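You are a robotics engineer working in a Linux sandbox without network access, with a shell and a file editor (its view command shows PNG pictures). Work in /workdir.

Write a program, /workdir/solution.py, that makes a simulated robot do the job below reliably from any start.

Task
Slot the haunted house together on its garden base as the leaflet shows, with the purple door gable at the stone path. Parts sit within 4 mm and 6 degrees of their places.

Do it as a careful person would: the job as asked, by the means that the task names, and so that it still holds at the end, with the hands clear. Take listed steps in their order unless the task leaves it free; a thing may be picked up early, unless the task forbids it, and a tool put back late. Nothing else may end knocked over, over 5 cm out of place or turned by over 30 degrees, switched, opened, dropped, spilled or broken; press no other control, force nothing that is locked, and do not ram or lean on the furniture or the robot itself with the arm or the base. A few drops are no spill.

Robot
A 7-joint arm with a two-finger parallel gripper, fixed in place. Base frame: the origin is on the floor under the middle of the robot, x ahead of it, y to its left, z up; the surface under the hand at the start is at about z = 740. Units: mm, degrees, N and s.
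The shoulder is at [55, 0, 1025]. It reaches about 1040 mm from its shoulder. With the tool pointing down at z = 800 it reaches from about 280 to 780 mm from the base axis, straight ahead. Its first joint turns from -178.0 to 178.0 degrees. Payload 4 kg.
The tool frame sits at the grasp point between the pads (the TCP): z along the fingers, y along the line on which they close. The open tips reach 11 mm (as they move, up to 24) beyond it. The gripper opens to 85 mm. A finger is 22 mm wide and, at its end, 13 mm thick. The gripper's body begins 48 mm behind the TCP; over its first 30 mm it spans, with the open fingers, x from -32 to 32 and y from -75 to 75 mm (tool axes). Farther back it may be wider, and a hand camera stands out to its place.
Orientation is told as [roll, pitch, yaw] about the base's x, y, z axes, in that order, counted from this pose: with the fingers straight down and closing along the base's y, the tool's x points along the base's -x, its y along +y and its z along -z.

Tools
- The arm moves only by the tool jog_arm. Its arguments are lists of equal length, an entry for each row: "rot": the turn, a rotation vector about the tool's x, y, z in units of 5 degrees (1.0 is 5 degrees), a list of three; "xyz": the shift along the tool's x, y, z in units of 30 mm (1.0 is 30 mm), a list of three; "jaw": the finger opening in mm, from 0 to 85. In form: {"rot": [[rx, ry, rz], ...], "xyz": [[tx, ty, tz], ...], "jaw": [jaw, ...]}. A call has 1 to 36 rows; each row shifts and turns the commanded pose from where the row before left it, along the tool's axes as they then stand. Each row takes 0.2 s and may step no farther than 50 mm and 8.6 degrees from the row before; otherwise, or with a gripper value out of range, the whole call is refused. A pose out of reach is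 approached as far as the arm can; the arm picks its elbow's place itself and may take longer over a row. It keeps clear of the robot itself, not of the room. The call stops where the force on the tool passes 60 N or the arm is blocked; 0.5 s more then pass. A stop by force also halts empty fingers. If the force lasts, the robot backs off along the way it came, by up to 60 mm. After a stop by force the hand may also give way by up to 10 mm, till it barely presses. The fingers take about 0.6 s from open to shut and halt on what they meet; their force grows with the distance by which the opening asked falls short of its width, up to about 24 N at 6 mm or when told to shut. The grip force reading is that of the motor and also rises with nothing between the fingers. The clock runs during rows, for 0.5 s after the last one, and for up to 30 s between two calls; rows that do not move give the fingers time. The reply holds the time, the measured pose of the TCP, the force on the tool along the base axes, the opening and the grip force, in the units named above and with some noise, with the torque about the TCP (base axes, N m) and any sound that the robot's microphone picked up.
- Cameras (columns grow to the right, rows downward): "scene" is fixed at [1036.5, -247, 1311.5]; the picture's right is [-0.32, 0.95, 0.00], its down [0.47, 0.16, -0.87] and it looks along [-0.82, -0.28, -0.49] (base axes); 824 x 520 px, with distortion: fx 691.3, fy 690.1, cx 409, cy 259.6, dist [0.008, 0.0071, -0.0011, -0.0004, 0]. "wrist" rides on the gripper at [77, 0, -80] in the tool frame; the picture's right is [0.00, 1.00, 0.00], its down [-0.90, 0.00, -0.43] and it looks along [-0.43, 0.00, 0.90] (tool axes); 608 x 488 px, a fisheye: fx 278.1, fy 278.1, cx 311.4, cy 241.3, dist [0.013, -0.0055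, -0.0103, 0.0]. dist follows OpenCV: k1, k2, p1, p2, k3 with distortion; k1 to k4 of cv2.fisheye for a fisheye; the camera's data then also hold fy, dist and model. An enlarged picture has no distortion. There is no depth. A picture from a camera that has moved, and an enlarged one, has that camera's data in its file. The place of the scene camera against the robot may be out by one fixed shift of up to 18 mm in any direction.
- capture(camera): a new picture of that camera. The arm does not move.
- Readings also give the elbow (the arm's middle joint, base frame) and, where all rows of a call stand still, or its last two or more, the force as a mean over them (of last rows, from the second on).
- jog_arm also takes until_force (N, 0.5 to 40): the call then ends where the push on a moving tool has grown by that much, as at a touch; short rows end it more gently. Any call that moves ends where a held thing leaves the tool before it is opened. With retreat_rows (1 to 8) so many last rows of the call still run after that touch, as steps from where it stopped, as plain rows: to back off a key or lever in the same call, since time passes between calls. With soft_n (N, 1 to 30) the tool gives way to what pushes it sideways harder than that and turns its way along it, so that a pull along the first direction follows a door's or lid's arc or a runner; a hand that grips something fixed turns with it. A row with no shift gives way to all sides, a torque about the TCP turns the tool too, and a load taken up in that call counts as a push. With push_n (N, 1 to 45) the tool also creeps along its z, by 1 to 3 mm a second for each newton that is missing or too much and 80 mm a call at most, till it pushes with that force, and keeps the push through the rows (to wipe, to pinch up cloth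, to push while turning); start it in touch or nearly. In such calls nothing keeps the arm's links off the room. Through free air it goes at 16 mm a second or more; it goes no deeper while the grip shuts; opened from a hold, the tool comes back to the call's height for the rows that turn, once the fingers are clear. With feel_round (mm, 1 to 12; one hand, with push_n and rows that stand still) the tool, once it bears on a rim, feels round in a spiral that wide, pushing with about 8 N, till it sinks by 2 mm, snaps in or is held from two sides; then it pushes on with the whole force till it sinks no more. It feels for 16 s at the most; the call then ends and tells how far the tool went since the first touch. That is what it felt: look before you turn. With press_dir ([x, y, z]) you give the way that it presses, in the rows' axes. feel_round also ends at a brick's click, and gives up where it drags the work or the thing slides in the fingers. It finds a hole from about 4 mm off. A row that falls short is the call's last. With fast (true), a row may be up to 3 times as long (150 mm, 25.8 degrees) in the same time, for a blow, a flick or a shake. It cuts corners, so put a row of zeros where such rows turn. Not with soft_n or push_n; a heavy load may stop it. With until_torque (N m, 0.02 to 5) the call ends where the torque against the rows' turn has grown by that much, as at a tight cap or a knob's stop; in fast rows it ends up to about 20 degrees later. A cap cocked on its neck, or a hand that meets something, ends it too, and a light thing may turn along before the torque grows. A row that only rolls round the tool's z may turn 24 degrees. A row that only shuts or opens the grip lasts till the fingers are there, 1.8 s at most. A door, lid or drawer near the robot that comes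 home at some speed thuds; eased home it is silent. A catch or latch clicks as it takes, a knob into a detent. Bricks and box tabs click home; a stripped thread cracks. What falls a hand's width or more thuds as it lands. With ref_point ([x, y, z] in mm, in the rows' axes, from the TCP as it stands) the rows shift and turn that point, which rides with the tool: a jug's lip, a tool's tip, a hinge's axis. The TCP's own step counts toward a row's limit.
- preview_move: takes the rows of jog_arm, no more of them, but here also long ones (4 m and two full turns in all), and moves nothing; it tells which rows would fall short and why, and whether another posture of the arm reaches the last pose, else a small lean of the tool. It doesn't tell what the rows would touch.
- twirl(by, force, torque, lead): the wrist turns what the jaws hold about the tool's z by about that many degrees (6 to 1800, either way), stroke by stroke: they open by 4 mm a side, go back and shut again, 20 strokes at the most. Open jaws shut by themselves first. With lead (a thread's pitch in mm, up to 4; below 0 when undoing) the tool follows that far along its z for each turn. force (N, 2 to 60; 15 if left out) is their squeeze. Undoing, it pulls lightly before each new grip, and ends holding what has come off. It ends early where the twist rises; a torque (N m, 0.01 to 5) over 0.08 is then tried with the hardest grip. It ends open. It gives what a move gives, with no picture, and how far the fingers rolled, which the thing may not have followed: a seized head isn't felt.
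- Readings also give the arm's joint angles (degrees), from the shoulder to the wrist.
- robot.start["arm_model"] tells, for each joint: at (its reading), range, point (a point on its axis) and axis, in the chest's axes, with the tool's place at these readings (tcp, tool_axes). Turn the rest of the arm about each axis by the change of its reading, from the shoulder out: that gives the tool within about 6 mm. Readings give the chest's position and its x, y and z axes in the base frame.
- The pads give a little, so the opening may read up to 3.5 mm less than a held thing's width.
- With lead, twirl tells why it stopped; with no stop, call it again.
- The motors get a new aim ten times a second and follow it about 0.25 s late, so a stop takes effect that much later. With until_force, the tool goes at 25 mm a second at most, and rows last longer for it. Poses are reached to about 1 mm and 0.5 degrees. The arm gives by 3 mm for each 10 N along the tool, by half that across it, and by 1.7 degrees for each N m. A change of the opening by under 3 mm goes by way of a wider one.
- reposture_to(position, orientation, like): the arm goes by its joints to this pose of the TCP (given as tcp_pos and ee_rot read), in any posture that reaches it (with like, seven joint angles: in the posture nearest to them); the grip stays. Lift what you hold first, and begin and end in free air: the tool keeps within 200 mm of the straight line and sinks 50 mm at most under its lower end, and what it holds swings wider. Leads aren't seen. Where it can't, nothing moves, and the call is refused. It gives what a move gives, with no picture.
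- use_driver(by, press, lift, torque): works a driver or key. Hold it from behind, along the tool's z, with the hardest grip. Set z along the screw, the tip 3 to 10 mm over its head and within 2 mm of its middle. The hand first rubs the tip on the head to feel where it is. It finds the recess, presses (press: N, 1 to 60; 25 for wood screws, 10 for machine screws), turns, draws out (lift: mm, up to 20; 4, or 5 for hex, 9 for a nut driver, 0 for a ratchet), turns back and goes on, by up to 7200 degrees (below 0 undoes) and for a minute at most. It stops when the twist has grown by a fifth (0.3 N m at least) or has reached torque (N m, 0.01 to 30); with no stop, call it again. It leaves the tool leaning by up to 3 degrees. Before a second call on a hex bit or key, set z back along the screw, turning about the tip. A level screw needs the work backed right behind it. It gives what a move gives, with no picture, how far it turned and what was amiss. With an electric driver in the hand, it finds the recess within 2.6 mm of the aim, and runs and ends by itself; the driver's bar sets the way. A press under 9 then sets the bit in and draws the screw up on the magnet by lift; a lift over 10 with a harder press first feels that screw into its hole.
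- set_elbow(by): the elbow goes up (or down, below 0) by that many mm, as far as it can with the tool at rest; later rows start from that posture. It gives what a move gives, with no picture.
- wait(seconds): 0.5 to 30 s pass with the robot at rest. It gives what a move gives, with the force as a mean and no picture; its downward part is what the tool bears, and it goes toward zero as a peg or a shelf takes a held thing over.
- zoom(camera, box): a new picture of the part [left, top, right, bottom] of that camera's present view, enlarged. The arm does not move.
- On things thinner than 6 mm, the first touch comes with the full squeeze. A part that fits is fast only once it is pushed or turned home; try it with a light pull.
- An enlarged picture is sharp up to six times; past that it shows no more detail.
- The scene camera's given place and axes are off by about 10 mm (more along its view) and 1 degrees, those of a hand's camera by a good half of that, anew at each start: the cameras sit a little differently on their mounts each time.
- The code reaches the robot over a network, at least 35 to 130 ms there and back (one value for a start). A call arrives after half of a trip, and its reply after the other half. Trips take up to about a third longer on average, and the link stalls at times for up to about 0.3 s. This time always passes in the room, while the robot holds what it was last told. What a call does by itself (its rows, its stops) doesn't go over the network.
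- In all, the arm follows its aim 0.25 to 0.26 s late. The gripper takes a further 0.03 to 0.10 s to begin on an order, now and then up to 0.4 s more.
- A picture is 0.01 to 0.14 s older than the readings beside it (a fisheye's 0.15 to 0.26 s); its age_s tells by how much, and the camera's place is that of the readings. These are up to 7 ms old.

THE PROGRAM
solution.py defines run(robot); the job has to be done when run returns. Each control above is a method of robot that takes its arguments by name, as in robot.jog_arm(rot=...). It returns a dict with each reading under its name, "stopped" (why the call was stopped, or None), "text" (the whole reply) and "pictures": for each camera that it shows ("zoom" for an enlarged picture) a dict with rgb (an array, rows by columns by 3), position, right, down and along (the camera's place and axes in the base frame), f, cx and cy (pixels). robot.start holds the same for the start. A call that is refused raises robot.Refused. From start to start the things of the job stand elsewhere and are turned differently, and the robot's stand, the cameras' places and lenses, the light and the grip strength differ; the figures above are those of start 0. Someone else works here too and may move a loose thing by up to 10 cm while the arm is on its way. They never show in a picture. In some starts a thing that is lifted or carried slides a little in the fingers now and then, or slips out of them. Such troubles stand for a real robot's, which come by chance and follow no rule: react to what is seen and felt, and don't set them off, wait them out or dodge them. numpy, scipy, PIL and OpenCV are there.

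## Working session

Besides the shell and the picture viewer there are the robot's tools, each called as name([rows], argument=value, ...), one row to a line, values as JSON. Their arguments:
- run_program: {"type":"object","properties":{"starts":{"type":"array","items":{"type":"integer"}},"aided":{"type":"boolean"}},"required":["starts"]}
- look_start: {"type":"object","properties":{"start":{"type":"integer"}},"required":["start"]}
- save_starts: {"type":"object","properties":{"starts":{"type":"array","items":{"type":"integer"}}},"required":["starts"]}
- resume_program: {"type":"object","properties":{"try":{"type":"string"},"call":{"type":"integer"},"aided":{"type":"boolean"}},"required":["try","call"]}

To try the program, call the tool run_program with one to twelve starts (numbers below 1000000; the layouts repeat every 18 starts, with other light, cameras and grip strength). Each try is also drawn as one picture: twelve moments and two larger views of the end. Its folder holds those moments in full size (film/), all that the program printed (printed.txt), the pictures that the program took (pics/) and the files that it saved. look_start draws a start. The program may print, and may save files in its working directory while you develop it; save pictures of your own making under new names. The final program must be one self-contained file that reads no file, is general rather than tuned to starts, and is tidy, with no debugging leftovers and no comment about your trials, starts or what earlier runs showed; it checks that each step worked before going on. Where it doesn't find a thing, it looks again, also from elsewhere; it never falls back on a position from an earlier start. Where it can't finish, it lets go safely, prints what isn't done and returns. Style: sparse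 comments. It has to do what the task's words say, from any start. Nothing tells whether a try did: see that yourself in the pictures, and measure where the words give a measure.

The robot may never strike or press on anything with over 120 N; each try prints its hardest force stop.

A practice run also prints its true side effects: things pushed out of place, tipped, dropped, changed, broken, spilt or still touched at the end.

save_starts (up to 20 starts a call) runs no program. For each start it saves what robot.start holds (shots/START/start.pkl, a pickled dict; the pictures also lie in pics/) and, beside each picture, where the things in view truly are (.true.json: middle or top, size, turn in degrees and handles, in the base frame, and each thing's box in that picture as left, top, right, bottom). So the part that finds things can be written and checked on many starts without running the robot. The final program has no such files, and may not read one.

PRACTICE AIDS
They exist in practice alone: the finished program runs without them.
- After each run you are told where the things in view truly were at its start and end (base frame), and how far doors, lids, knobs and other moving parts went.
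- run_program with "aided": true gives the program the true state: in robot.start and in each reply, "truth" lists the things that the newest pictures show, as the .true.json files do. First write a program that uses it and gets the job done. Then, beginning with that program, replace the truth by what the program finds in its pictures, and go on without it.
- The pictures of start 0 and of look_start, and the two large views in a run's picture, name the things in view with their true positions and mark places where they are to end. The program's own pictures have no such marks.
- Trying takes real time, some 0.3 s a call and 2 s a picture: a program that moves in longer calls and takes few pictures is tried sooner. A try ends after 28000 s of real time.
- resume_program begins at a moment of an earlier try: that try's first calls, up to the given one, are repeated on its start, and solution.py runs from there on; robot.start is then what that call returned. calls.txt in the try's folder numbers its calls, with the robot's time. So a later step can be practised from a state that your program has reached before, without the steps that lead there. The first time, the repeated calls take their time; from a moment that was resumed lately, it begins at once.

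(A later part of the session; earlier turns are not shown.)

View /workdir/dev/m.png

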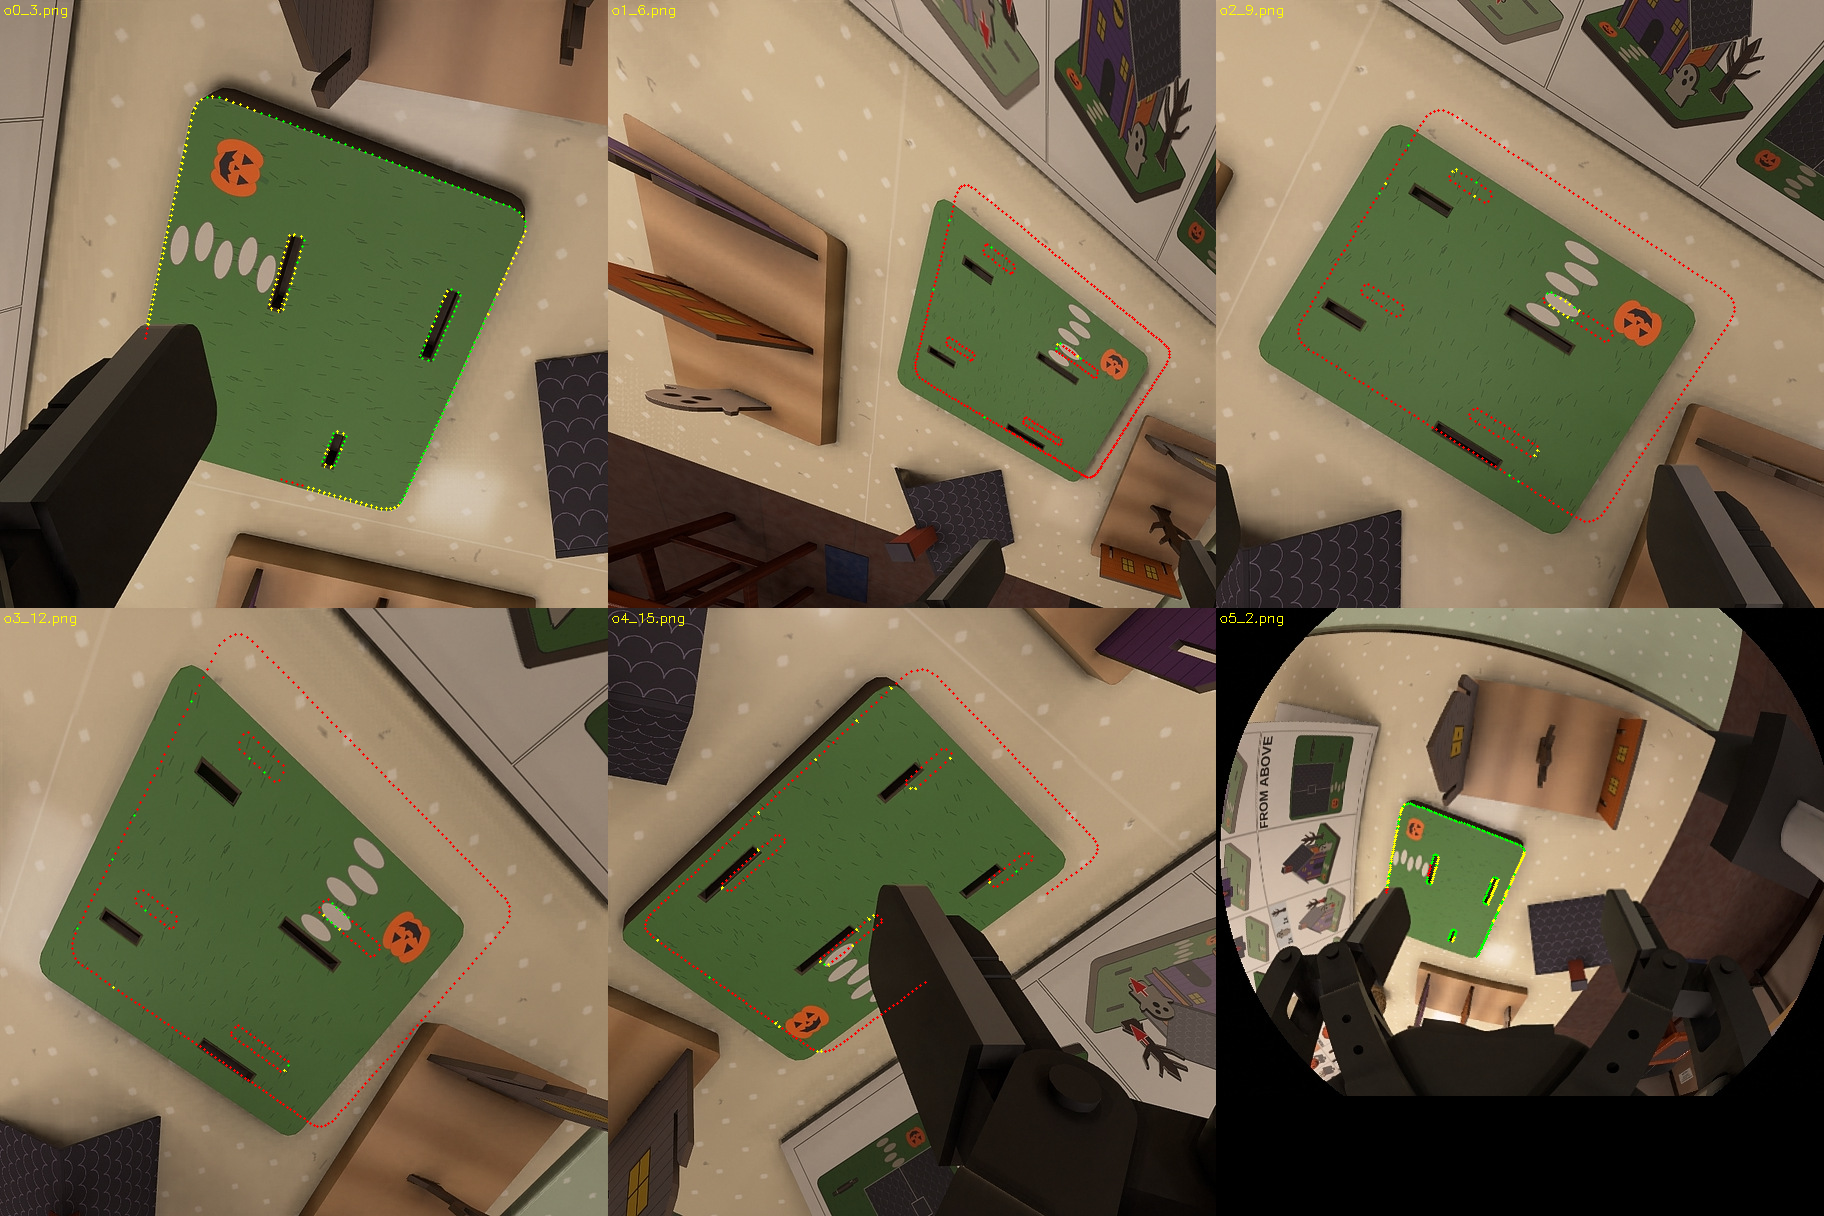

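```bash
cd /workdir; ls; ls dev | head -100; wc -l dev/vision.py dev/arm.py dev/job.py solution.py; ls runs | tail -30
```

```text
__pycache__
dev
pics
runs
shots
solution.py
start0
arm.py
arm_v7.py
arm_v8.py
arm_v9.py
cases.pkl
cases.py
chk.py
crop.py
dbg.py
drops.py
ev.py
exp_drag.py
final_v1.py
final_v2.py
fit1.py
fit2.py
fit3.py
h1.py
h2.py
hb.py
hc.py
head.py
hs.npy
job.py
job_v3.py
job_v4.py
job_v5.py
job_v7.py
job_v8.py
job_v9.py
lib.py
llr.py
m.png
m2.png
mk.py
mont.py
off.py
off_v2.py
r_bare_tree.png
r_door_gable.png
r_ghost.png
r_house_side.png
r_window_gable.png
reach.py
show.py
slip.py
survey.py
sv0.png
sv1.png
t1.py
t10.py
t11.py
t12.py
t13.py
t14.py
t15.py
t16.py
t17.py
t18.py
t19.py
t2.py
t20.py
t21.py
t22.py
t23.py
t24.py
t25.py
t26.py
t3.py
t4.py
t5.py
t6.py
t7.py
t8.py
t9.py
tail.py
task.py
task_v1.py
task_v2.py
tints.py
tints2.py
v1.py
v2.py
var_e200.py
var_e90.py
vision.py
vision_v2.py
vision_v3.py
vision_v4.py
vision_v5.py
vision_v6.py
vision_v7.py
vision_v8.py
vision_v9.py
why.py
wv0.png
wv1.png
x.npy
   635 dev/vision.py
   189 dev/arm.py
   757 dev/job.py
  1550 solution.py
  3131 total
026_start1014
026_start1015
026_start1016
026_start1017
027_start1016
028_start1016
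029_start212
029_start213
029_start214
029_start215
029_start216
029_start217
029_start218
029_start219
029_start220
029_start221
029_start226
029_start227
030_start212
030_start230
030_start231
030_start232
030_start233
030_start234
030_start235
030_start236
030_start237
030_start238
030_start241
030_start243
```

```bash
cd /workdir; cat dev/vision.py
```

```text
"""Slots the haunted house together on its garden base."""
from collections import namedtuple
from functools import cache
from itertools import dropwhile, product
from operator import itemgetter

import cv2
import numpy as np
from scipy.ndimage import gaussian_filter, map_coordinates
from scipy.spatial.transform import Rotation


# ---------------------------------------------------------------- poses

def pose(at=(0, 0, 0), turn=(0, 0, 0)):
    T = np.eye(4)
    T[:3, :3] = Rotation.from_rotvec(turn, degrees=True).as_matrix()
    T[:3, 3] = at
    return T


def flat(x, y, z, yaw=0):
    return pose((x, y, z), (0, 0, yaw))


def carry(T, points):
    return np.asarray(points, float) @ T[:3, :3].T + T[:3, 3]


def inv(T):
    return np.linalg.inv(T)


def turn_of(T):
    return Rotation.from_matrix(T[:3, :3]).as_rotvec(degrees=True)


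def vector_of(T):
    return np.r_[T[:3, 3], turn_of(T)]


def alike(a, b):
    change = vector_of(inv(a) @ b)
    return norm(change[:3]) < 6 and norm(change[3:]) < 4


def bearing(v):
    return np.degrees(np.arctan2(v[1], v[0]))


def raised(T, height):
    return pose((0, 0, height)) @ T


def wrap(angle):
    return (angle + 180) % 360 - 180


def norm(v):
    return np.linalg.norm(v, axis=-1)


# ---------------------------------------------------------------- the kit

def tint(rgb):
    """Log colour as two chroma values and a brightness."""
    r, g, b = np.moveaxis(np.log(np.asarray(rgb, np.float32) + 10), -1, 0)
    return np.stack([r - g, b - g, (r + g + b) / 3], -1)


# Two values: as the colour looks on a plate that stands, and on one that lies.
PALETTE = dict(green=[(85, 125, 70)], wood=[(190, 135, 88)], pumpkin=[(225, 100, 45)], stone=[(200, 188, 170)],
               rim=[(38, 32, 22), (76, 62, 50)], slate=[(52, 48, 52)], cap=[(72, 66, 70)], brick=[(115, 45, 30)],
               grey=[(54, 55, 46), (115, 115, 117)], purple=[(48, 33, 52), (100, 73, 131)],
               orange=[(88, 46, 14), (183, 107, 47)], white=[(110, 98, 76), (196, 198, 183)],
               bark=[(41, 28, 15), (82, 65, 52)], yellow=[(118, 103, 30), (200, 190, 75)],
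               black=[(25, 22, 16), (43, 41, 40)])
COLOUR = {name: i for i, name in enumerate(PALETTE)}
SHEEN = 45
TINTS = tint([(shades[0], shades[-1], np.add(shades[-1], SHEEN)) for shades in PALETTE.values()])
SPREAD = np.array([0.13, 0.18, 0.45], np.float32)
UPRIGHT = pose(turn=(90, 0, 0))


def mirrored(half):
    return np.array(half + [(-x, y) for x, y in half[::-1] if x], float)


def rounded(a, b, r):
    return np.array([((a - r) * sx + r * np.cos(t), (b - r) * sy + r * np.sin(t))
                     for k, (sx, sy) in enumerate([(1, 1), (-1, 1), (-1, -1), (1, -1)])
                     for t in np.radians(90 * k + np.arange(4) * 30)])


def oblong(x0, x1, y0, y1):
    return np.array([(x0, y0), (x1, y0), (x1, y1), (x0, y1)], float)


def within(outline, points):
    a, b = outline, np.roll(outline, -1, 0)
    x, y = points[:, :1], points[:, 1:2]
    rise = np.where(b[:, 1] == a[:, 1], 1e-9, b[:, 1] - a[:, 1])
    cut = ((a[:, 1] > y) != (b[:, 1] > y)) & (x < a[:, 0] + (y - a[:, 1]) * (b[:, 0] - a[:, 0]) / rise)
    return cut.sum(1) % 2 == 1


def grid(outline, step, inset=4):
    low, high = outline.min(0), outline.max(0)
    xs, ys = (np.linspace(a + inset, b - inset, int((b - a) / step) + 1) for a, b in zip(low, high))
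    points = np.array([(x, y) for x in xs for y in ys])
    return points[within(outline, points)]


class Prism:
    """An anticlockwise outline drawn out from low to high along the z of its frame."""

    def __init__(self, outline, low, high, face=None, rim=None, frame=np.eye(4), holes=(), step=3.0):
        self.outline, self.low, self.high, self.face, self.rim, self.frame = outline, low, high, face, rim, frame
        rows, up = [], np.array([0, 0, 1.0])
        for loop in [outline] + [hole[::-1] for hole in holes]:
            sides = np.roll(loop, -1, 0) - loop
            headings = np.array([bearing(side) for side in sides])
            bends = abs(wrap(headings - np.roll(headings, 1)))
            for a, b, *ends in zip(loop, loop + sides, bends, np.roll(bends, -1)):
                length = norm(b - a)
                along = np.r_[(b - a) / length, 0]
                out = np.cross(along, up)
                n = int(round(length / step)) if length > 2 else 0
                for k in range(n):
                    for z, sign in ((low, -1), (high, 1)):
                        p = np.r_[a + (b - a) * (k + 0.5) / n, z]
                        if face:
                            rows.append([*p, *along, *-out, *up * sign, COLOUR[face], 8])
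                        if rim:
                            rows.append([*p, *along, *-up * sign, *out, COLOUR[rim], high - low])
                n = max(3, int((high - low) / step)) if rim else 0
                for k in range(n):
                    for end, sign, bend in zip((a, b), (1, -1), ends):
                        p = np.r_[end, low + (high - low) * (k + 1) / (n + 1)]
                        if bend > 32:
                            rows.append([*p, *up, *along * sign, *out, COLOUR[rim], length])
        # A row: point, tangent, way into its surface, that surface's normal, colour and breadth.
        self.edges = placed(frame, np.array(rows, float).reshape(-1, 14))

    def skin(self):
        rim = np.vstack([np.linspace(a, b, int(norm(b - a) / 3) + 2) for a, b in zip(self.outline, np.roll(self.outline, -1, 0))])
        layers = [(grid(self.outline, 3, 1), z) for z in (self.low, self.high)]
        layers += [(rim, z) for z in np.linspace(self.low, self.high, int((self.high - self.low) / 4.1) + 2)]
        return carry(self.frame, np.vstack([np.c_[points, np.full(len(points), z)] for points, z in layers]))

    def tiles(self, size):
        """Rows of point, normal times area, and colour that cover the coloured surfaces."""
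        rows, depth, loop = [], self.high - self.low, np.vstack([self.outline, self.outline[:1]])
        if self.face:
            points = grid(self.outline, size, min(size / 3, 5))
            area = cv2.contourArea(self.outline.astype(np.float32)) / len(points)
            rows += [(*p, z, 0, 0, sign * area, COLOUR[self.face]) for p in points
                     for z, sign in ((self.low, -1), (self.high, 1))]
        if self.rim:
            way = np.r_[0, np.cumsum(norm(np.diff(loop, axis=0)))]
            stops, n = np.linspace(0, way[-1], 2 * max(int(way[-1] / size), 8) + 1), int(depth / size) + 1
            ring = np.c_[np.interp(stops, way, loop[:, 0]), np.interp(stops, way, loop[:, 1])]
            rows += [(*p, self.low + depth * (k + 0.5) / n, dy, -dx, 0, COLOUR[self.rim])
                     for p, (dx, dy) in zip(ring[1::2], np.diff(ring[::2], axis=0) * depth / n) for k in range(n)]
        rows = np.array(rows)
        return np.c_[carry(self.frame, rows[:, :3]), rows[:, 3:6] @ self.frame[:3, :3].T, rows[:, 6]]

    def hides(self, T, points, eye):
        back = inv(T @ self.frame)
        p = carry(back, points)
        ray = carry(back, eye) - p
        rise = np.where(abs(ray[:, 2]) < 1e-6, 1e-6, ray[:, 2])
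        t = np.sort(np.c_[self.low - p[:, 2], self.high - p[:, 2]] / rise[:, None], 1).clip(0, 1)
        some = np.flatnonzero(t[:, 1] > t[:, 0])
        start = p[some, :2] + t[some, :1] * ray[some, :2]
        span = ((t[some, 1:] - t[some, :1]) * ray[some, :2])[:, None]
        side = np.roll(self.outline, -1, 0) - self.outline
        gap = self.outline - start[:, None]
        det = span[..., 0] * side[:, 1] - span[..., 1] * side[:, 0] + 1e-12
        u = (gap[..., 0] * side[:, 1] - gap[..., 1] * side[:, 0]) / det
        v = (gap[..., 0] * span[..., 1] - gap[..., 1] * span[..., 0]) / det
        hidden = np.zeros(len(p), bool)
        hidden[some] = ((u > 0) & (u < 1) & (v > 0) & (v < 1)).any(1) | within(self.outline, start)
        return hidden


def placed(T, edges):
    moved = edges.copy()
    moved[:, :12] = (edges[:, :12].reshape(-1, 4, 3) @ T[:3, :3].T).reshape(-1, 12)
    moved[:, :3] += T[:3, 3]
    return moved


def plate(half, colour):
    return [Prism(mirrored(half), -2, 2, colour, 'rim', UPRIGHT, step=2.5)]


def tab(w):
    return [(w - 2.2, -11.5), (w, -9.3), (w, 0)]


GABLE = tab(20) + [(55, 0), (55, 62), (46.8, 70.9), (44.3, 66.6), (44.3, 35.2), (39.7, 35.2), (39.7, 75.3),
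                   (37.6, 81), (0, 122)]
SIDE = [(33.1, 0), (35.6, 6), (35.6, 35.5), (40.4, 35.5), (40.4, 6), (42.9, 0), (51, 0), (51, 70)]
GHOST = tab(11) + [(17, 0), (15.7, 21.4), (22, 27.7), (23, 32.8), (20, 33.8), (15.2, 31.4), (14.3, 43.6),
                   (12.8, 47.8), (10.1, 51.4), (5.4, 54.4), (0, 55.4)]
TREE = tab(11) + [(13.8, 0), (13.7, 2), (6.9, 13.9), (6.5, 36.3), (19.9, 47.7), (25.8, 64.1), (23.7, 65.5),
                  (16.9, 51.8), (6.4, 44.7), (6.2, 60.2), (17.9, 77), (16.7, 81), (6.1, 68.8), (6, 75.8), (0, 92)]
ROOF = [(0, 66.1), (60.6, 0), (62.8, 2.1), (0, 70.5), (-62.8, 2.1), (-60.6, 0)]
SLOTS = {'window gable': (-28, 56, 20), 'door gable': (-28, -20, 20), 'ghost': (60, -48, 11), 'tree': (68, 30, 11)}
# What is printed on the plates: colour, middle and half size.
PRINTS = {'window gable': [('yellow', 0, 55, 12, 16)],
          'door gable': [('yellow', -23, 55, 7, 9), ('yellow', 23, 55, 7, 9), ('yellow', 0, 83, 9, 9), ('black', 0, 21, 12, 21)],
          'side': [('yellow', -16, 40, 9, 12), ('yellow', 16, 40, 9, 12)],
          'ghost': [('black', -5.5, 41, 3, 4), ('black', 5.5, 41, 3, 4), ('black', 0, 31, 3, 4)]}
THICK, PLAY = 16.0, 0.8

SHAPES = {
    'base': [Prism(rounded(100, 75, 10), -THICK, 0, 'green',
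                   holes=[oblong(x - w - 1.5, x + w + 1.5, y - 3.4, y + 3.4) for x, y, w in SLOTS.values()])],
    'rack': [Prism(rounded(61, 95, 6), -THICK, 0, 'wood', step=4)],
    'window gable': plate(GABLE, 'grey'),
    'door gable': plate(GABLE, 'purple'),
    'side': plate(SIDE, 'orange'),
    'ghost': plate(GHOST, 'white'),
    'tree': plate(TREE, 'bark'),
    'roof': [Prism(np.array(ROOF), -52, 52, None, 'slate', UPRIGHT),
             Prism(oblong(-9, 9, -9, 9), 61, 94.8, None, 'brick'),
             Prism(oblong(-10, 10, -10, 10), 94.8, 97.3, 'cap')],
}


class Thing:
    """A body whose pose is kept relative to whatever it stands in."""

    def __init__(self, kind, local, parent=None):
        self.kind, self.local, self.parent = kind, local, parent
        self.prisms = SHAPES[kind]
        self.corners = np.vstack([carry(p.frame, np.c_[p.outline, np.full(len(p.outline), z)])
                                  for p in self.prisms for z in (p.low, p.high)])
        self.middle = (self.corners.min(0) + self.corners.max(0)) / 2
        self.skin = np.vstack([prism.skin() for prism in self.prisms])

    @property
    def T(self):
        return self.parent.T @ self.local if self.parent else self.local

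    @property
    def hinge(self):
        """A level frame in the middle of the thing."""
        return pose(carry(self.T, self.middle))

    def put(self, T, parent):
        self.local, self.parent = (inv(parent.T) @ T if parent else T), parent


class Relief:
    """The height of the highest thing over each spot of the table."""

    def __init__(self, things, centre, floor):
        self.corner, self.map = centre[:2] - 700, np.full((700, 700), floor, np.float32)
        for thing in things:
            points = carry(thing.T, thing.skin)
            np.maximum.at(self.map, self.cells(points), points[:, 2])
        self.map = cv2.dilate(self.map, np.ones((3, 3)))

    def cells(self, points):
        return tuple(np.moveaxis(((points[..., :2] - self.corner) / 2).astype(int).clip(0, 699), -1, 0))

    def gaps(self, points):
        return points[..., 2] - self.map[self.cells(points)]


def tip_of(opening):
    return 25 - 13 * (opening / 85) ** 2


def hand_shape(tool, opening):
    """The fingers and the palm as blocks that hide things."""
    gap, tip = opening / 2, tip_of(opening)
    blocks = [Prism(oblong(-34, 34, -75, 75), -120, -46)]
    for near, far, x, z in ((0.2, 9, 12.5, tip), (5, 19, 15, tip - 3), (4, 42, 21, tip - 24)):
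        blocks += [Prism(oblong(-x, x, gap + near, gap + far), -50, z),
                   Prism(oblong(-x, x, -gap - far, -gap - near), -50, z)]
    return [(block, tool) for block in blocks]


@cache
def hand_points(opening):
    """Points that fill the fingers, knuckles, palm, camera and wrist, in the tool's frame."""
    gap, tip, span = opening / 2, tip_of(opening), min(opening / 2 + 46, 75)
    boxes = [((-11, 11), (gap, gap + 12), (-20, tip)), ((-11, 11), (-gap - 12, -gap), (-20, tip)),
             ((-20, 20), (-span, span), (-60, -20)), ((-29, 29), (-40, 40), (-80, -48)),
             ((35, 95), (-45, 45), (-95, -70)), ((-45, 45), (-30, 30), (-250, -100))]
    return np.vstack([np.stack(np.meshgrid(*(np.linspace(a, b, 2 + int((b - a) / 8)) for a, b in box)), -1).reshape(-1, 3)
                      for box in boxes])


# ---------------------------------------------------------------- seeing

class Camera:
    def __init__(self):
        self.mount = np.eye(4)
        self.cast = np.zeros(3, np.float32)


class View:
    def __init__(self, picture, camera, blockers=()):
        self.picture, self.camera, self.blockers = picture, camera, list(blockers)
        self.rgb = picture['rgb'].astype(np.float32)
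        self.size = np.array(self.rgb.shape[1::-1])
        self.given = np.eye(4)
        axes = np.stack([picture['right'], picture['down'], picture['along']], 1)
        self.given[:3, :3] = Rotation.from_matrix(axes).as_matrix()
        self.given[:3, 3] = picture['position']

    @property
    def T(self):
        return self.given @ self.camera.mount

    def project(self, points, T=None):
        pic = self.picture
        q = carry(inv(self.T if T is None else T), points)
        xy = q[..., :2] / np.maximum(q[..., 2:], 1e-3)
        r2 = (xy ** 2).sum(-1, keepdims=True) + 1e-12
        if pic.get('model') == 'fisheye':
            a = np.arctan(np.sqrt(r2))
            xy = xy * a * (1 + sum(k * a ** (2 * i + 2) for i, k in enumerate(pic['dist']))) / np.sqrt(r2)
            xy = np.where(a > 1.1, 99, xy)
        elif 'dist' in pic:
            k1, k2 = pic['dist'][:2]
            xy = xy * (1 + k1 * np.minimum(r2, 1) + k2 * np.minimum(r2, 1) ** 2)
        return xy * (pic['f'], pic.get('fy', pic['f'])) + (pic['cx'], pic['cy'])

    def shows(self, uv, border=1):
        return ((uv > border) & (uv < self.size - 1 - border)).all(-1)

    def sample(self, uv, blur=0):
        rgb = cv2.GaussianBlur(self.rgb, (0, 0), blur) if blur else self.rgb
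        return np.stack([map_coordinates(rgb[..., c], [uv[..., 1], uv[..., 0]], order=1, mode='nearest')
                         for c in range(3)], -1)

    def unlike(self, rgb, colour, shiny=False):
        dull, bright = np.moveaxis(TINTS[colour], -2, 0)[shiny:shiny + 2]
        off, span = (tint(rgb) - self.camera.cast - dull) / SPREAD, (bright - dull) / SPREAD
        shade = ((off * span).sum(-1) / ((span ** 2).sum(-1) + 1e-6)).clip(0, 1)
< truncated lines 347-386 >
...))
        slope = norm(rgb[:, 2:] - rgb[:, :-2])
        level = norm(rgb[:, 2:] + rgb[:, :-2]) / 2 + 25
        unlike = self.unlike(rgb, edges[:, 12].astype(int)[:, None])
        inner, outer = unlike[:, :-6], unlike[:, 6:]
        a, b, c = slope[:, 1:-3], slope[:, 2:-2], slope[:, 3:-1]
        contrast = b / level[:, 2:-2]
        worth = contrast / (contrast + 0.15) * np.exp(-inner / 8) * np.where(outer > inner + 1, 1, 0.5)
        worth *= (b >= a) & (b > c) & (contrast > 0.04)
        return s[3:-3] + step * np.clip((a - c) / np.minimum(2 * (a - 2 * b + c), -1e-6), -0.5, 0.5), worth

    def scale(self, edges):
        return self.picture['f'] / norm(edges[:, :3] - self.T[:3, 3])

    def match(self, edges, reach):
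        """For each sample, where within reach (mm) its surface's colour ends."""
        (at, out), scale = self.across(edges), self.scale(edges)
        span = np.maximum(reach * scale, 1.5)[:, None]
        s, worth = self.profile(edges, at, out, span.max(), max(0.75, np.median(span) / 14))
        worth *= np.exp(-0.4 * (s / span) ** 2) * (abs(s) <= span + 0.4)
        best = np.arange(len(edges)), worth.argmax(1)
        return at + s[best][:, None] * out, out, scale, worth[best] > 0.1


def family(thing, world):
    return [t for t in world if thing in (t, t.parent)]


def vote(views, thing, world, spread):
    """Shifts and turns a thing over the table, by up to spread, to where its edges have most support."""
    hinge, nudges = thing.hinge, np.diag([spread, spread, 0.6 * spread])
    line = np.linspace(-1, 1, 21)
    grid = np.stack(np.meshgrid(line, line, line), -1).reshape(-1, 3)
    support = -0.01 * norm(grid)
    for view in views:
        edges = view.outline(family(thing, world), world)
        if len(edges) < 12:
            continue
        at, out = view.across(edges)
        points = carry(inv(hinge), edges[:, :3])
        rates = np.array([((view.project(carry(hinge @ flat(x, y, 0, yaw), points)) - at) * out).sum(1) * 20
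                          for x, y, yaw in nudges / 20])
        step = max(0.75, 0.3 * np.median(view.scale(edges)))
        _, worth = view.profile(edges, at, out, min(abs(rates).sum(0).max(), 150), step)
        width = np.maximum(0.04 * norm(rates.T) / step, 1)[:, None]
        worth = np.max([np.roll(worth, k, 1) * np.exp(-0.5 * (k / width) ** 2) for k in range(-6, 7)], 0)
        for row, rate in zip(worth, rates.T):
            support += np.interp(grid @ rate / step, np.arange(len(row)) - len(row) // 2, row, 0, 0)
    x, y, yaw = grid[support.argmax()] @ nudges
    thing.put(hinge @ flat(x, y, 0, yaw) @ inv(hinge) @ thing.T, thing.parent)


def fit(views, thing, world, slack, reaches, hinge=None, with_mount=False):
    """Fits a thing's pose, and its parts with it, to the edges in these views.

    slack is how far it may be off along and about the axes of hinge. Returns the
    share of the edges that were found where the fit puts them.
    """
    group, hinge = family(thing, world), thing.hinge if hinge is None else hinge
    camera, first, first_mount = views[0].camera, inv(hinge) @ thing.T, views[0].camera.mount
    slack = np.r_[slack, [8, 8, 8, 1.5, 1.5, 1.5] if with_mount else np.zeros(6)]
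    free, own = np.flatnonzero(slack), np.concatenate([prism.edges[:, 12] for prism in thing.prisms])
    x, share = np.zeros(12), 0.0
    for reach in reaches:
        sights, notes, total = [], [], 0.1
        for view in views:
            edges = view.outline(group, world)
            if len(edges):
                spot, out, scale, ok = view.match(edges, reach)
                # Edges that run one way in a picture count about as much as those that run the other way.
                upright, mine = abs(out[:, 0]) > abs(out[:, 1]), np.isin(edges[:, 12], own)
                weight = np.where(mine, 1, 0.3)
                weight /= np.where(upright, weight[upright].sum(), weight[~upright].sum()) + 12
                total += weight.sum()
                sights.append((view, carry(inv(thing.T), edges[ok, :3]), spot[ok], out[ok]))
                notes += list(np.c_[scale, weight, np.where(mine, 0.1, PLAY)][ok])
        if len(notes) < 12:
            return 0.0
        scale, weight, play = np.transpose(notes)

        def misses(x):
            T, mount = hinge @ pose(x[:3], x[3:6]) @ first, first_mount @ pose(x[6:9], x[9:])
            return np.concatenate([((v.project(carry(T, p), v.given @ mount if with_mount else None) - spot)
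                                    * out).sum(1) for v, p, spot, out in sights])

        for soft in (0.6, 0.3, 0.2, 0.15):
            miss = misses(x)
            J = np.stack([(misses(x + 0.01 * np.eye(12)[k]) - miss) / 0.01 for k in free], 1)
            width = np.maximum(np.maximum(soft * reach, play) * scale, 0.5)
            w = 30 * weight / (0.5 + (play * scale) ** 2) / (1 + (miss / width) ** 2) ** 2
            H = J.T @ (J * w[:, None]) + np.diag(slack[free] ** -2.0)
            x[free] -= np.linalg.solve(H, J.T @ (w * miss) + x[free] / slack[free] ** 2)
        thing.put(hinge @ pose(x[:3], x[3:6]) @ first, thing.parent)
        camera.mount = first_mount @ pose(x[6:9], x[9:])
        share = weight[abs(misses(x)) < np.maximum(np.maximum(0.45, play) * scale, 1.0)].sum() / total
    return share


def patches(kind):
    """Rows of point and colour by which a thing is known from afar; colour -1 - c means anything but c."""
    def ring(a, b, z, colour):
        return [(*p, z, -1 - COLOUR[colour]) for t in np.linspace(-0.9, 0.9, 6)
                for p in ((a, t * b), (-a, t * b), (t * a, b), (t * a, -b))]

    if kind == 'base':
        rows = [(x, y, 0, COLOUR['green']) for x, y in grid(oblong(-97, 97, -72, 72), 24) if x > -10 or y > -15]
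        rows += [(x, y, 0, COLOUR['pumpkin']) for x in (-80, -72, -64) for y in (-46, -53)]
        rows += [(x, y, 0, COLOUR['stone']) for x in (-32, -24) for y in (-28, -48, -68)]
        rows += ring(109, 84, 0, 'green')
    elif kind == 'rack':
        rows = [(x, y, 0, COLOUR['wood']) for x, y in grid(oblong(-59, 59, -93, 93), 26)] + ring(71, 105, 0, 'wood')
    elif kind == 'roof':
        rows = [(x, y, 70.7 - 1.09 * abs(x), COLOUR['slate']) for x, y in grid(oblong(-61, 61, -50, 50), 17)]
        rows += [(0, 0, z, COLOUR['brick']) for z in (76, 82)]
        rows += [(x, y, max(2, 70.7 - 1.09 * abs(x)), c) for x, y, _, c in ring(71, 60, 0, 'slate')]
    else:
        outline, edges = SHAPES[kind][0].outline, SHAPES[kind][0].edges
        colour, step = edges[0, 12], np.sqrt(cv2.contourArea(outline.astype(np.float32)) / 26)
        prints = PRINTS.get(kind, [])
        rows = [(x, 0, z, colour) for x, z in grid(outline, step)
                if not any(abs(x - a) < w + 1 and abs(z - b) < h + 1 for _, a, b, w, h in prints)]
        rows += [(a + u * w, 0, b + v * h, COLOUR[ink]) for ink, a, b, w, h in prints
                 for u, v in oblong(-0.45, 0.45, -0.45, 0.45)]
        halo = (edges[:, :3] - 6 * edges[:, 6:9])[(edges[:, 12] == colour) & (edges[:, 1] > 0)]
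        halo = halo[~within(outline, halo[:, ::2])]
        rows += [(x, 0, z, -1 - colour) for x, _, z in halo[::len(halo) // 20]]
    return np.array(rows, float)


def search(views, rows, centre, z, radius, turn, cell):
    """The level pose near centre at which these patches best match the pictures, and its score."""
    pad, n = int(150 / cell), int(radius / cell)
    line = np.arange(-n - pad, n + pad + 1) * cell
    ground = np.stack(np.meshgrid(line + centre[0], line + centre[1], indexing='ij'), -1)
    keys = [(int(c), 8 * round(h / 8)) for h, c in rows[:, 2:]]
    spots, likeness, maps = {}, {}, {}
    for colour, h in set(keys):
        plain = max(colour, -1 - colour)
        if h not in spots:
            points = np.dstack([ground, np.full(ground.shape[:2], z + h)])
            spots[h] = [v.project(points).astype(np.float32) for v in views]
        if plain not in likeness:
            likeness[plain] = [cv2.GaussianBlur(np.exp(-v.unlike(v.rgb, plain) / 4), (0, 0), 1.2) for v in views]
        total = sum(cv2.remap(like, uv, None, cv2.INTER_LINEAR) for like, uv in zip(likeness[plain], spots[h]))
        seen = sum(v.shows(uv) for v, uv in zip(views, spots[h]))
        maps[colour, h] = (total / np.maximum(seen, 1) * (1 if colour >= 0 else -1)).astype(np.float32)
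    best = (-np.inf, None)
    for yaw in range(-turn, turn, 6):
        score = np.zeros((2 * n + 1, 2 * n + 1), np.float32)
        for key, (i, j, _) in zip(keys, np.rint(carry(flat(0, 0, 0, yaw), rows[:, :3]) / cell).astype(int) + pad):
            score += maps[key][i:i + 2 * n + 1, j:j + 2 * n + 1]
        i, j = np.unravel_index(score.argmax(), score.shape)
        if score[i, j] > best[0]:
            best = (score[i, j], flat(*ground[i + pad, j + pad], z, yaw))
    return best[1], best[0] / (rows[:, 3] >= 0).sum()


def tiles_of(kind):
    size = np.sqrt(cv2.contourArea(SHAPES[kind][0].outline.astype(np.float32)) / 30) if kind != 'roof' else 24
    rows = np.vstack([prism.tiles(size) for prism in SHAPES[kind]])
    rows[rows[:, 6] == COLOUR['rim'], 3:6] *= 2
    for ink, a, b, w, h in PRINTS.get(kind, []):
        rows = rows[(abs(rows[:, 0] - a) > w + 1) | (abs(rows[:, 2] - b) > h + 1)]
        rows = np.vstack([rows] + [(a + u * w, 2 * side, b + v * h, 0, side * 2 * w * h, 0, COLOUR[ink])
                                   for u, v in ((-0.4, -0.4), (0.4, 0.4)) for side in (-1, 1)])
    return rows


class Evidence:
    """A view made straight, holding for some colours the log odds that a pixel shows them rather than its surroundings."""

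    def __init__(self, view, inks, known, centre, radius):
        self.eye, self.back = view.T[:3, 3].astype(np.float32), inv(view.T).astype(np.float32)
        distance = norm(centre - self.eye)
        self.f = float(min(view.picture['f'], 1.8 * distance))
        rays = np.dstack([*np.meshgrid(*[(np.arange(700) - 350) / self.f] * 2), np.ones((700, 700))])
        uv = view.project(carry(view.T, rays)).astype(np.float32)
        rgb = cv2.GaussianBlur(view.rgb, (0, 0), 0.3 * view.picture['f'] / self.f)
        rgb, covered = (cv2.remap(layer, uv, None, cv2.INTER_LINEAR) for layer in (rgb, view.covered(known).astype(np.float32)))
        free = (1 - 0.8 * covered) * (rgb.max(-1) > 12)
        rays = rays @ view.T[:3, :3].T
        ground = self.eye + rays * (centre[2] - self.eye[2]) / np.minimum(rays[..., 2:], -1e-3)
        shades = tint(rgb) / SPREAD
        bins = tuple(np.moveaxis(((shades - shades.min((0, 1))) * 3).astype(int), -1, 0))
        counts = np.zeros([b.max() + 1 for b in bins])
        np.add.at(counts, bins, free * (0.05 + (norm(ground - centre) < max(radius, 120))))
        common = gaussian_filter(counts / counts.sum() * 27, (0.9, 0.9, 2.5), mode='constant')[bins] + 0.002
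        sharp = (rgb.mean(-1) / 60).clip(0.7, 3)
        offs = [np.minimum(view.unlike(rgb, ink), view.unlike(rgb, ink, shiny=True)) for ink in inks]
        odds = [free * np.log(0.2 + 0.1 * sharp * np.exp(-sharp * off) / common).clip(None, 2.5) for off in offs]
        self.layers = [np.array([cv2.GaussianBlur(layer.astype(np.float32), (0, 0), blur * self.f / distance) for layer in odds])
                       for blur in (2.0, 0.6)]

    def at(self, points, inks, level):
        x, y, z = np.moveaxis(points @ self.back[:3, :3].T + self.back[:3, 3], -1, 0)
        scale = self.f / np.maximum(z, 1)
        u, v = ((w * scale + 350.5).clip(0, 699).astype(np.int32) for w in (x, y))
        return self.layers[level].take((inks * 700 + v) * 700 + u)


def hunt(views, kind, known, relief, centre, radius, decoys):
    """Scores and poses, turned any way, at which a thing explains the pictures and rests on something, away from the decoys."""
    rows, random = tiles_of(kind).astype(np.float32), np.random.default_rng(0)
    inks, which = np.unique(rows[:, 6].astype(int), return_inverse=True)
    which = which.astype(np.int32)
    sights = [Evidence(view, inks, known, centre, radius) for view in views]
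    middle, area = rows[:, :3].mean(0), norm(rows[:, 3:6]).sum() / 2 * len(views)
    crest, trough = cv2.dilate(relief.map, np.ones((7, 7))), cv2.erode(relief.map, np.ones((7, 7)))

    def score(turns, places, level):
        turns, places = turns.astype(np.float32), places.astype(np.float32)
        points, total = rows[:, :3] @ turns.swapaxes(1, 2) + places[:, None], 0
        for sight in sights:
            ray = ((sight.eye - places)[:, None] @ turns)[:, 0] - middle
            total += ((ray / norm(ray)[:, None] @ rows[:, 3:6].T).clip(0) * sight.at(points, which, level)).sum(1)
        cells = relief.cells(points)
        afloat = (points[..., 2] - crest[cells]).min(1) - (14 if kind == 'roof' else 3)
        sunk = (trough[cells] - points[..., 2]).max(1) - 3
        middles = places + turns @ middle
        away, barred = norm((middles - centre)[:, :2]) / radius, sum(norm(middles - decoy) < 40 for decoy in decoys)
        return total / area - 0.03 * (afloat.clip(0) + sunk.clip(0)) - 0.2 * away ** 4 - barred

    spots = centre + random.normal(0, radius / 2, (400000, 3))
    spots[:, 2] = relief.map[relief.cells(spots)] + random.exponential(25, len(spots))
    odds = np.array([sum(sight.at(spots, ink, 1) for sight in sights) for ink in range(len(inks))]).clip(0.01) ** 3
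    odds *= np.sqrt(np.bincount(which, norm(rows[:, 3:6])))[:, None]
    ink, spot = np.divmod(random.choice(odds.size, 40000, p=odds.ravel() / odds.sum()), len(spots))
    anchors = ((which == ink[:, None]) + random.random((len(ink), len(rows)))).argmax(1)
    angles = random.uniform(-180, 180, (len(ink), 3))
    angles[::2, 1], angles[::4, 0] = random.choice([0, 90], len(ink) // 2), 0
    turns = Rotation.from_euler('yxz', angles, degrees=True).as_matrix()
    places = spots[spot] - (turns @ rows[anchors, :3, None])[..., 0]
    for count, level, sizes in ((1000, 0, np.geomspace(9, 3, 70)), (300, 1, np.geomspace(5, 0.7, 220))):
        scores = score(turns, places, level)
        keep = scores.argsort()[-count:]
        turns, places, scores = turns[keep], places[keep], scores[keep]
        for size in sizes:
            tried = Rotation.from_rotvec(random.normal(0, 1.8 * size, (count, 3)), degrees=True).as_matrix() @ turns
            there = places + (turns - tried) @ middle + random.normal(0, 0.6 * size, places.shape)
            new = score(tried, there, level)
            better = new > scores
            turns[better], places[better], scores[better] = tried[better], there[better], new[better]
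    found, marks = [], []
    for k in scores.argsort()[::-1]:
        T = pose(places[k], Rotation.from_matrix(turns[k]).as_rotvec(degrees=True))
        mark = carry(T, [middle, middle + (0, 0, 30)])
        if len(found) < 8 and all(norm(mark - other).max() > 12 for other in marks):
            found.append((scores[k], T))
            marks.append(mark)
    return found
```

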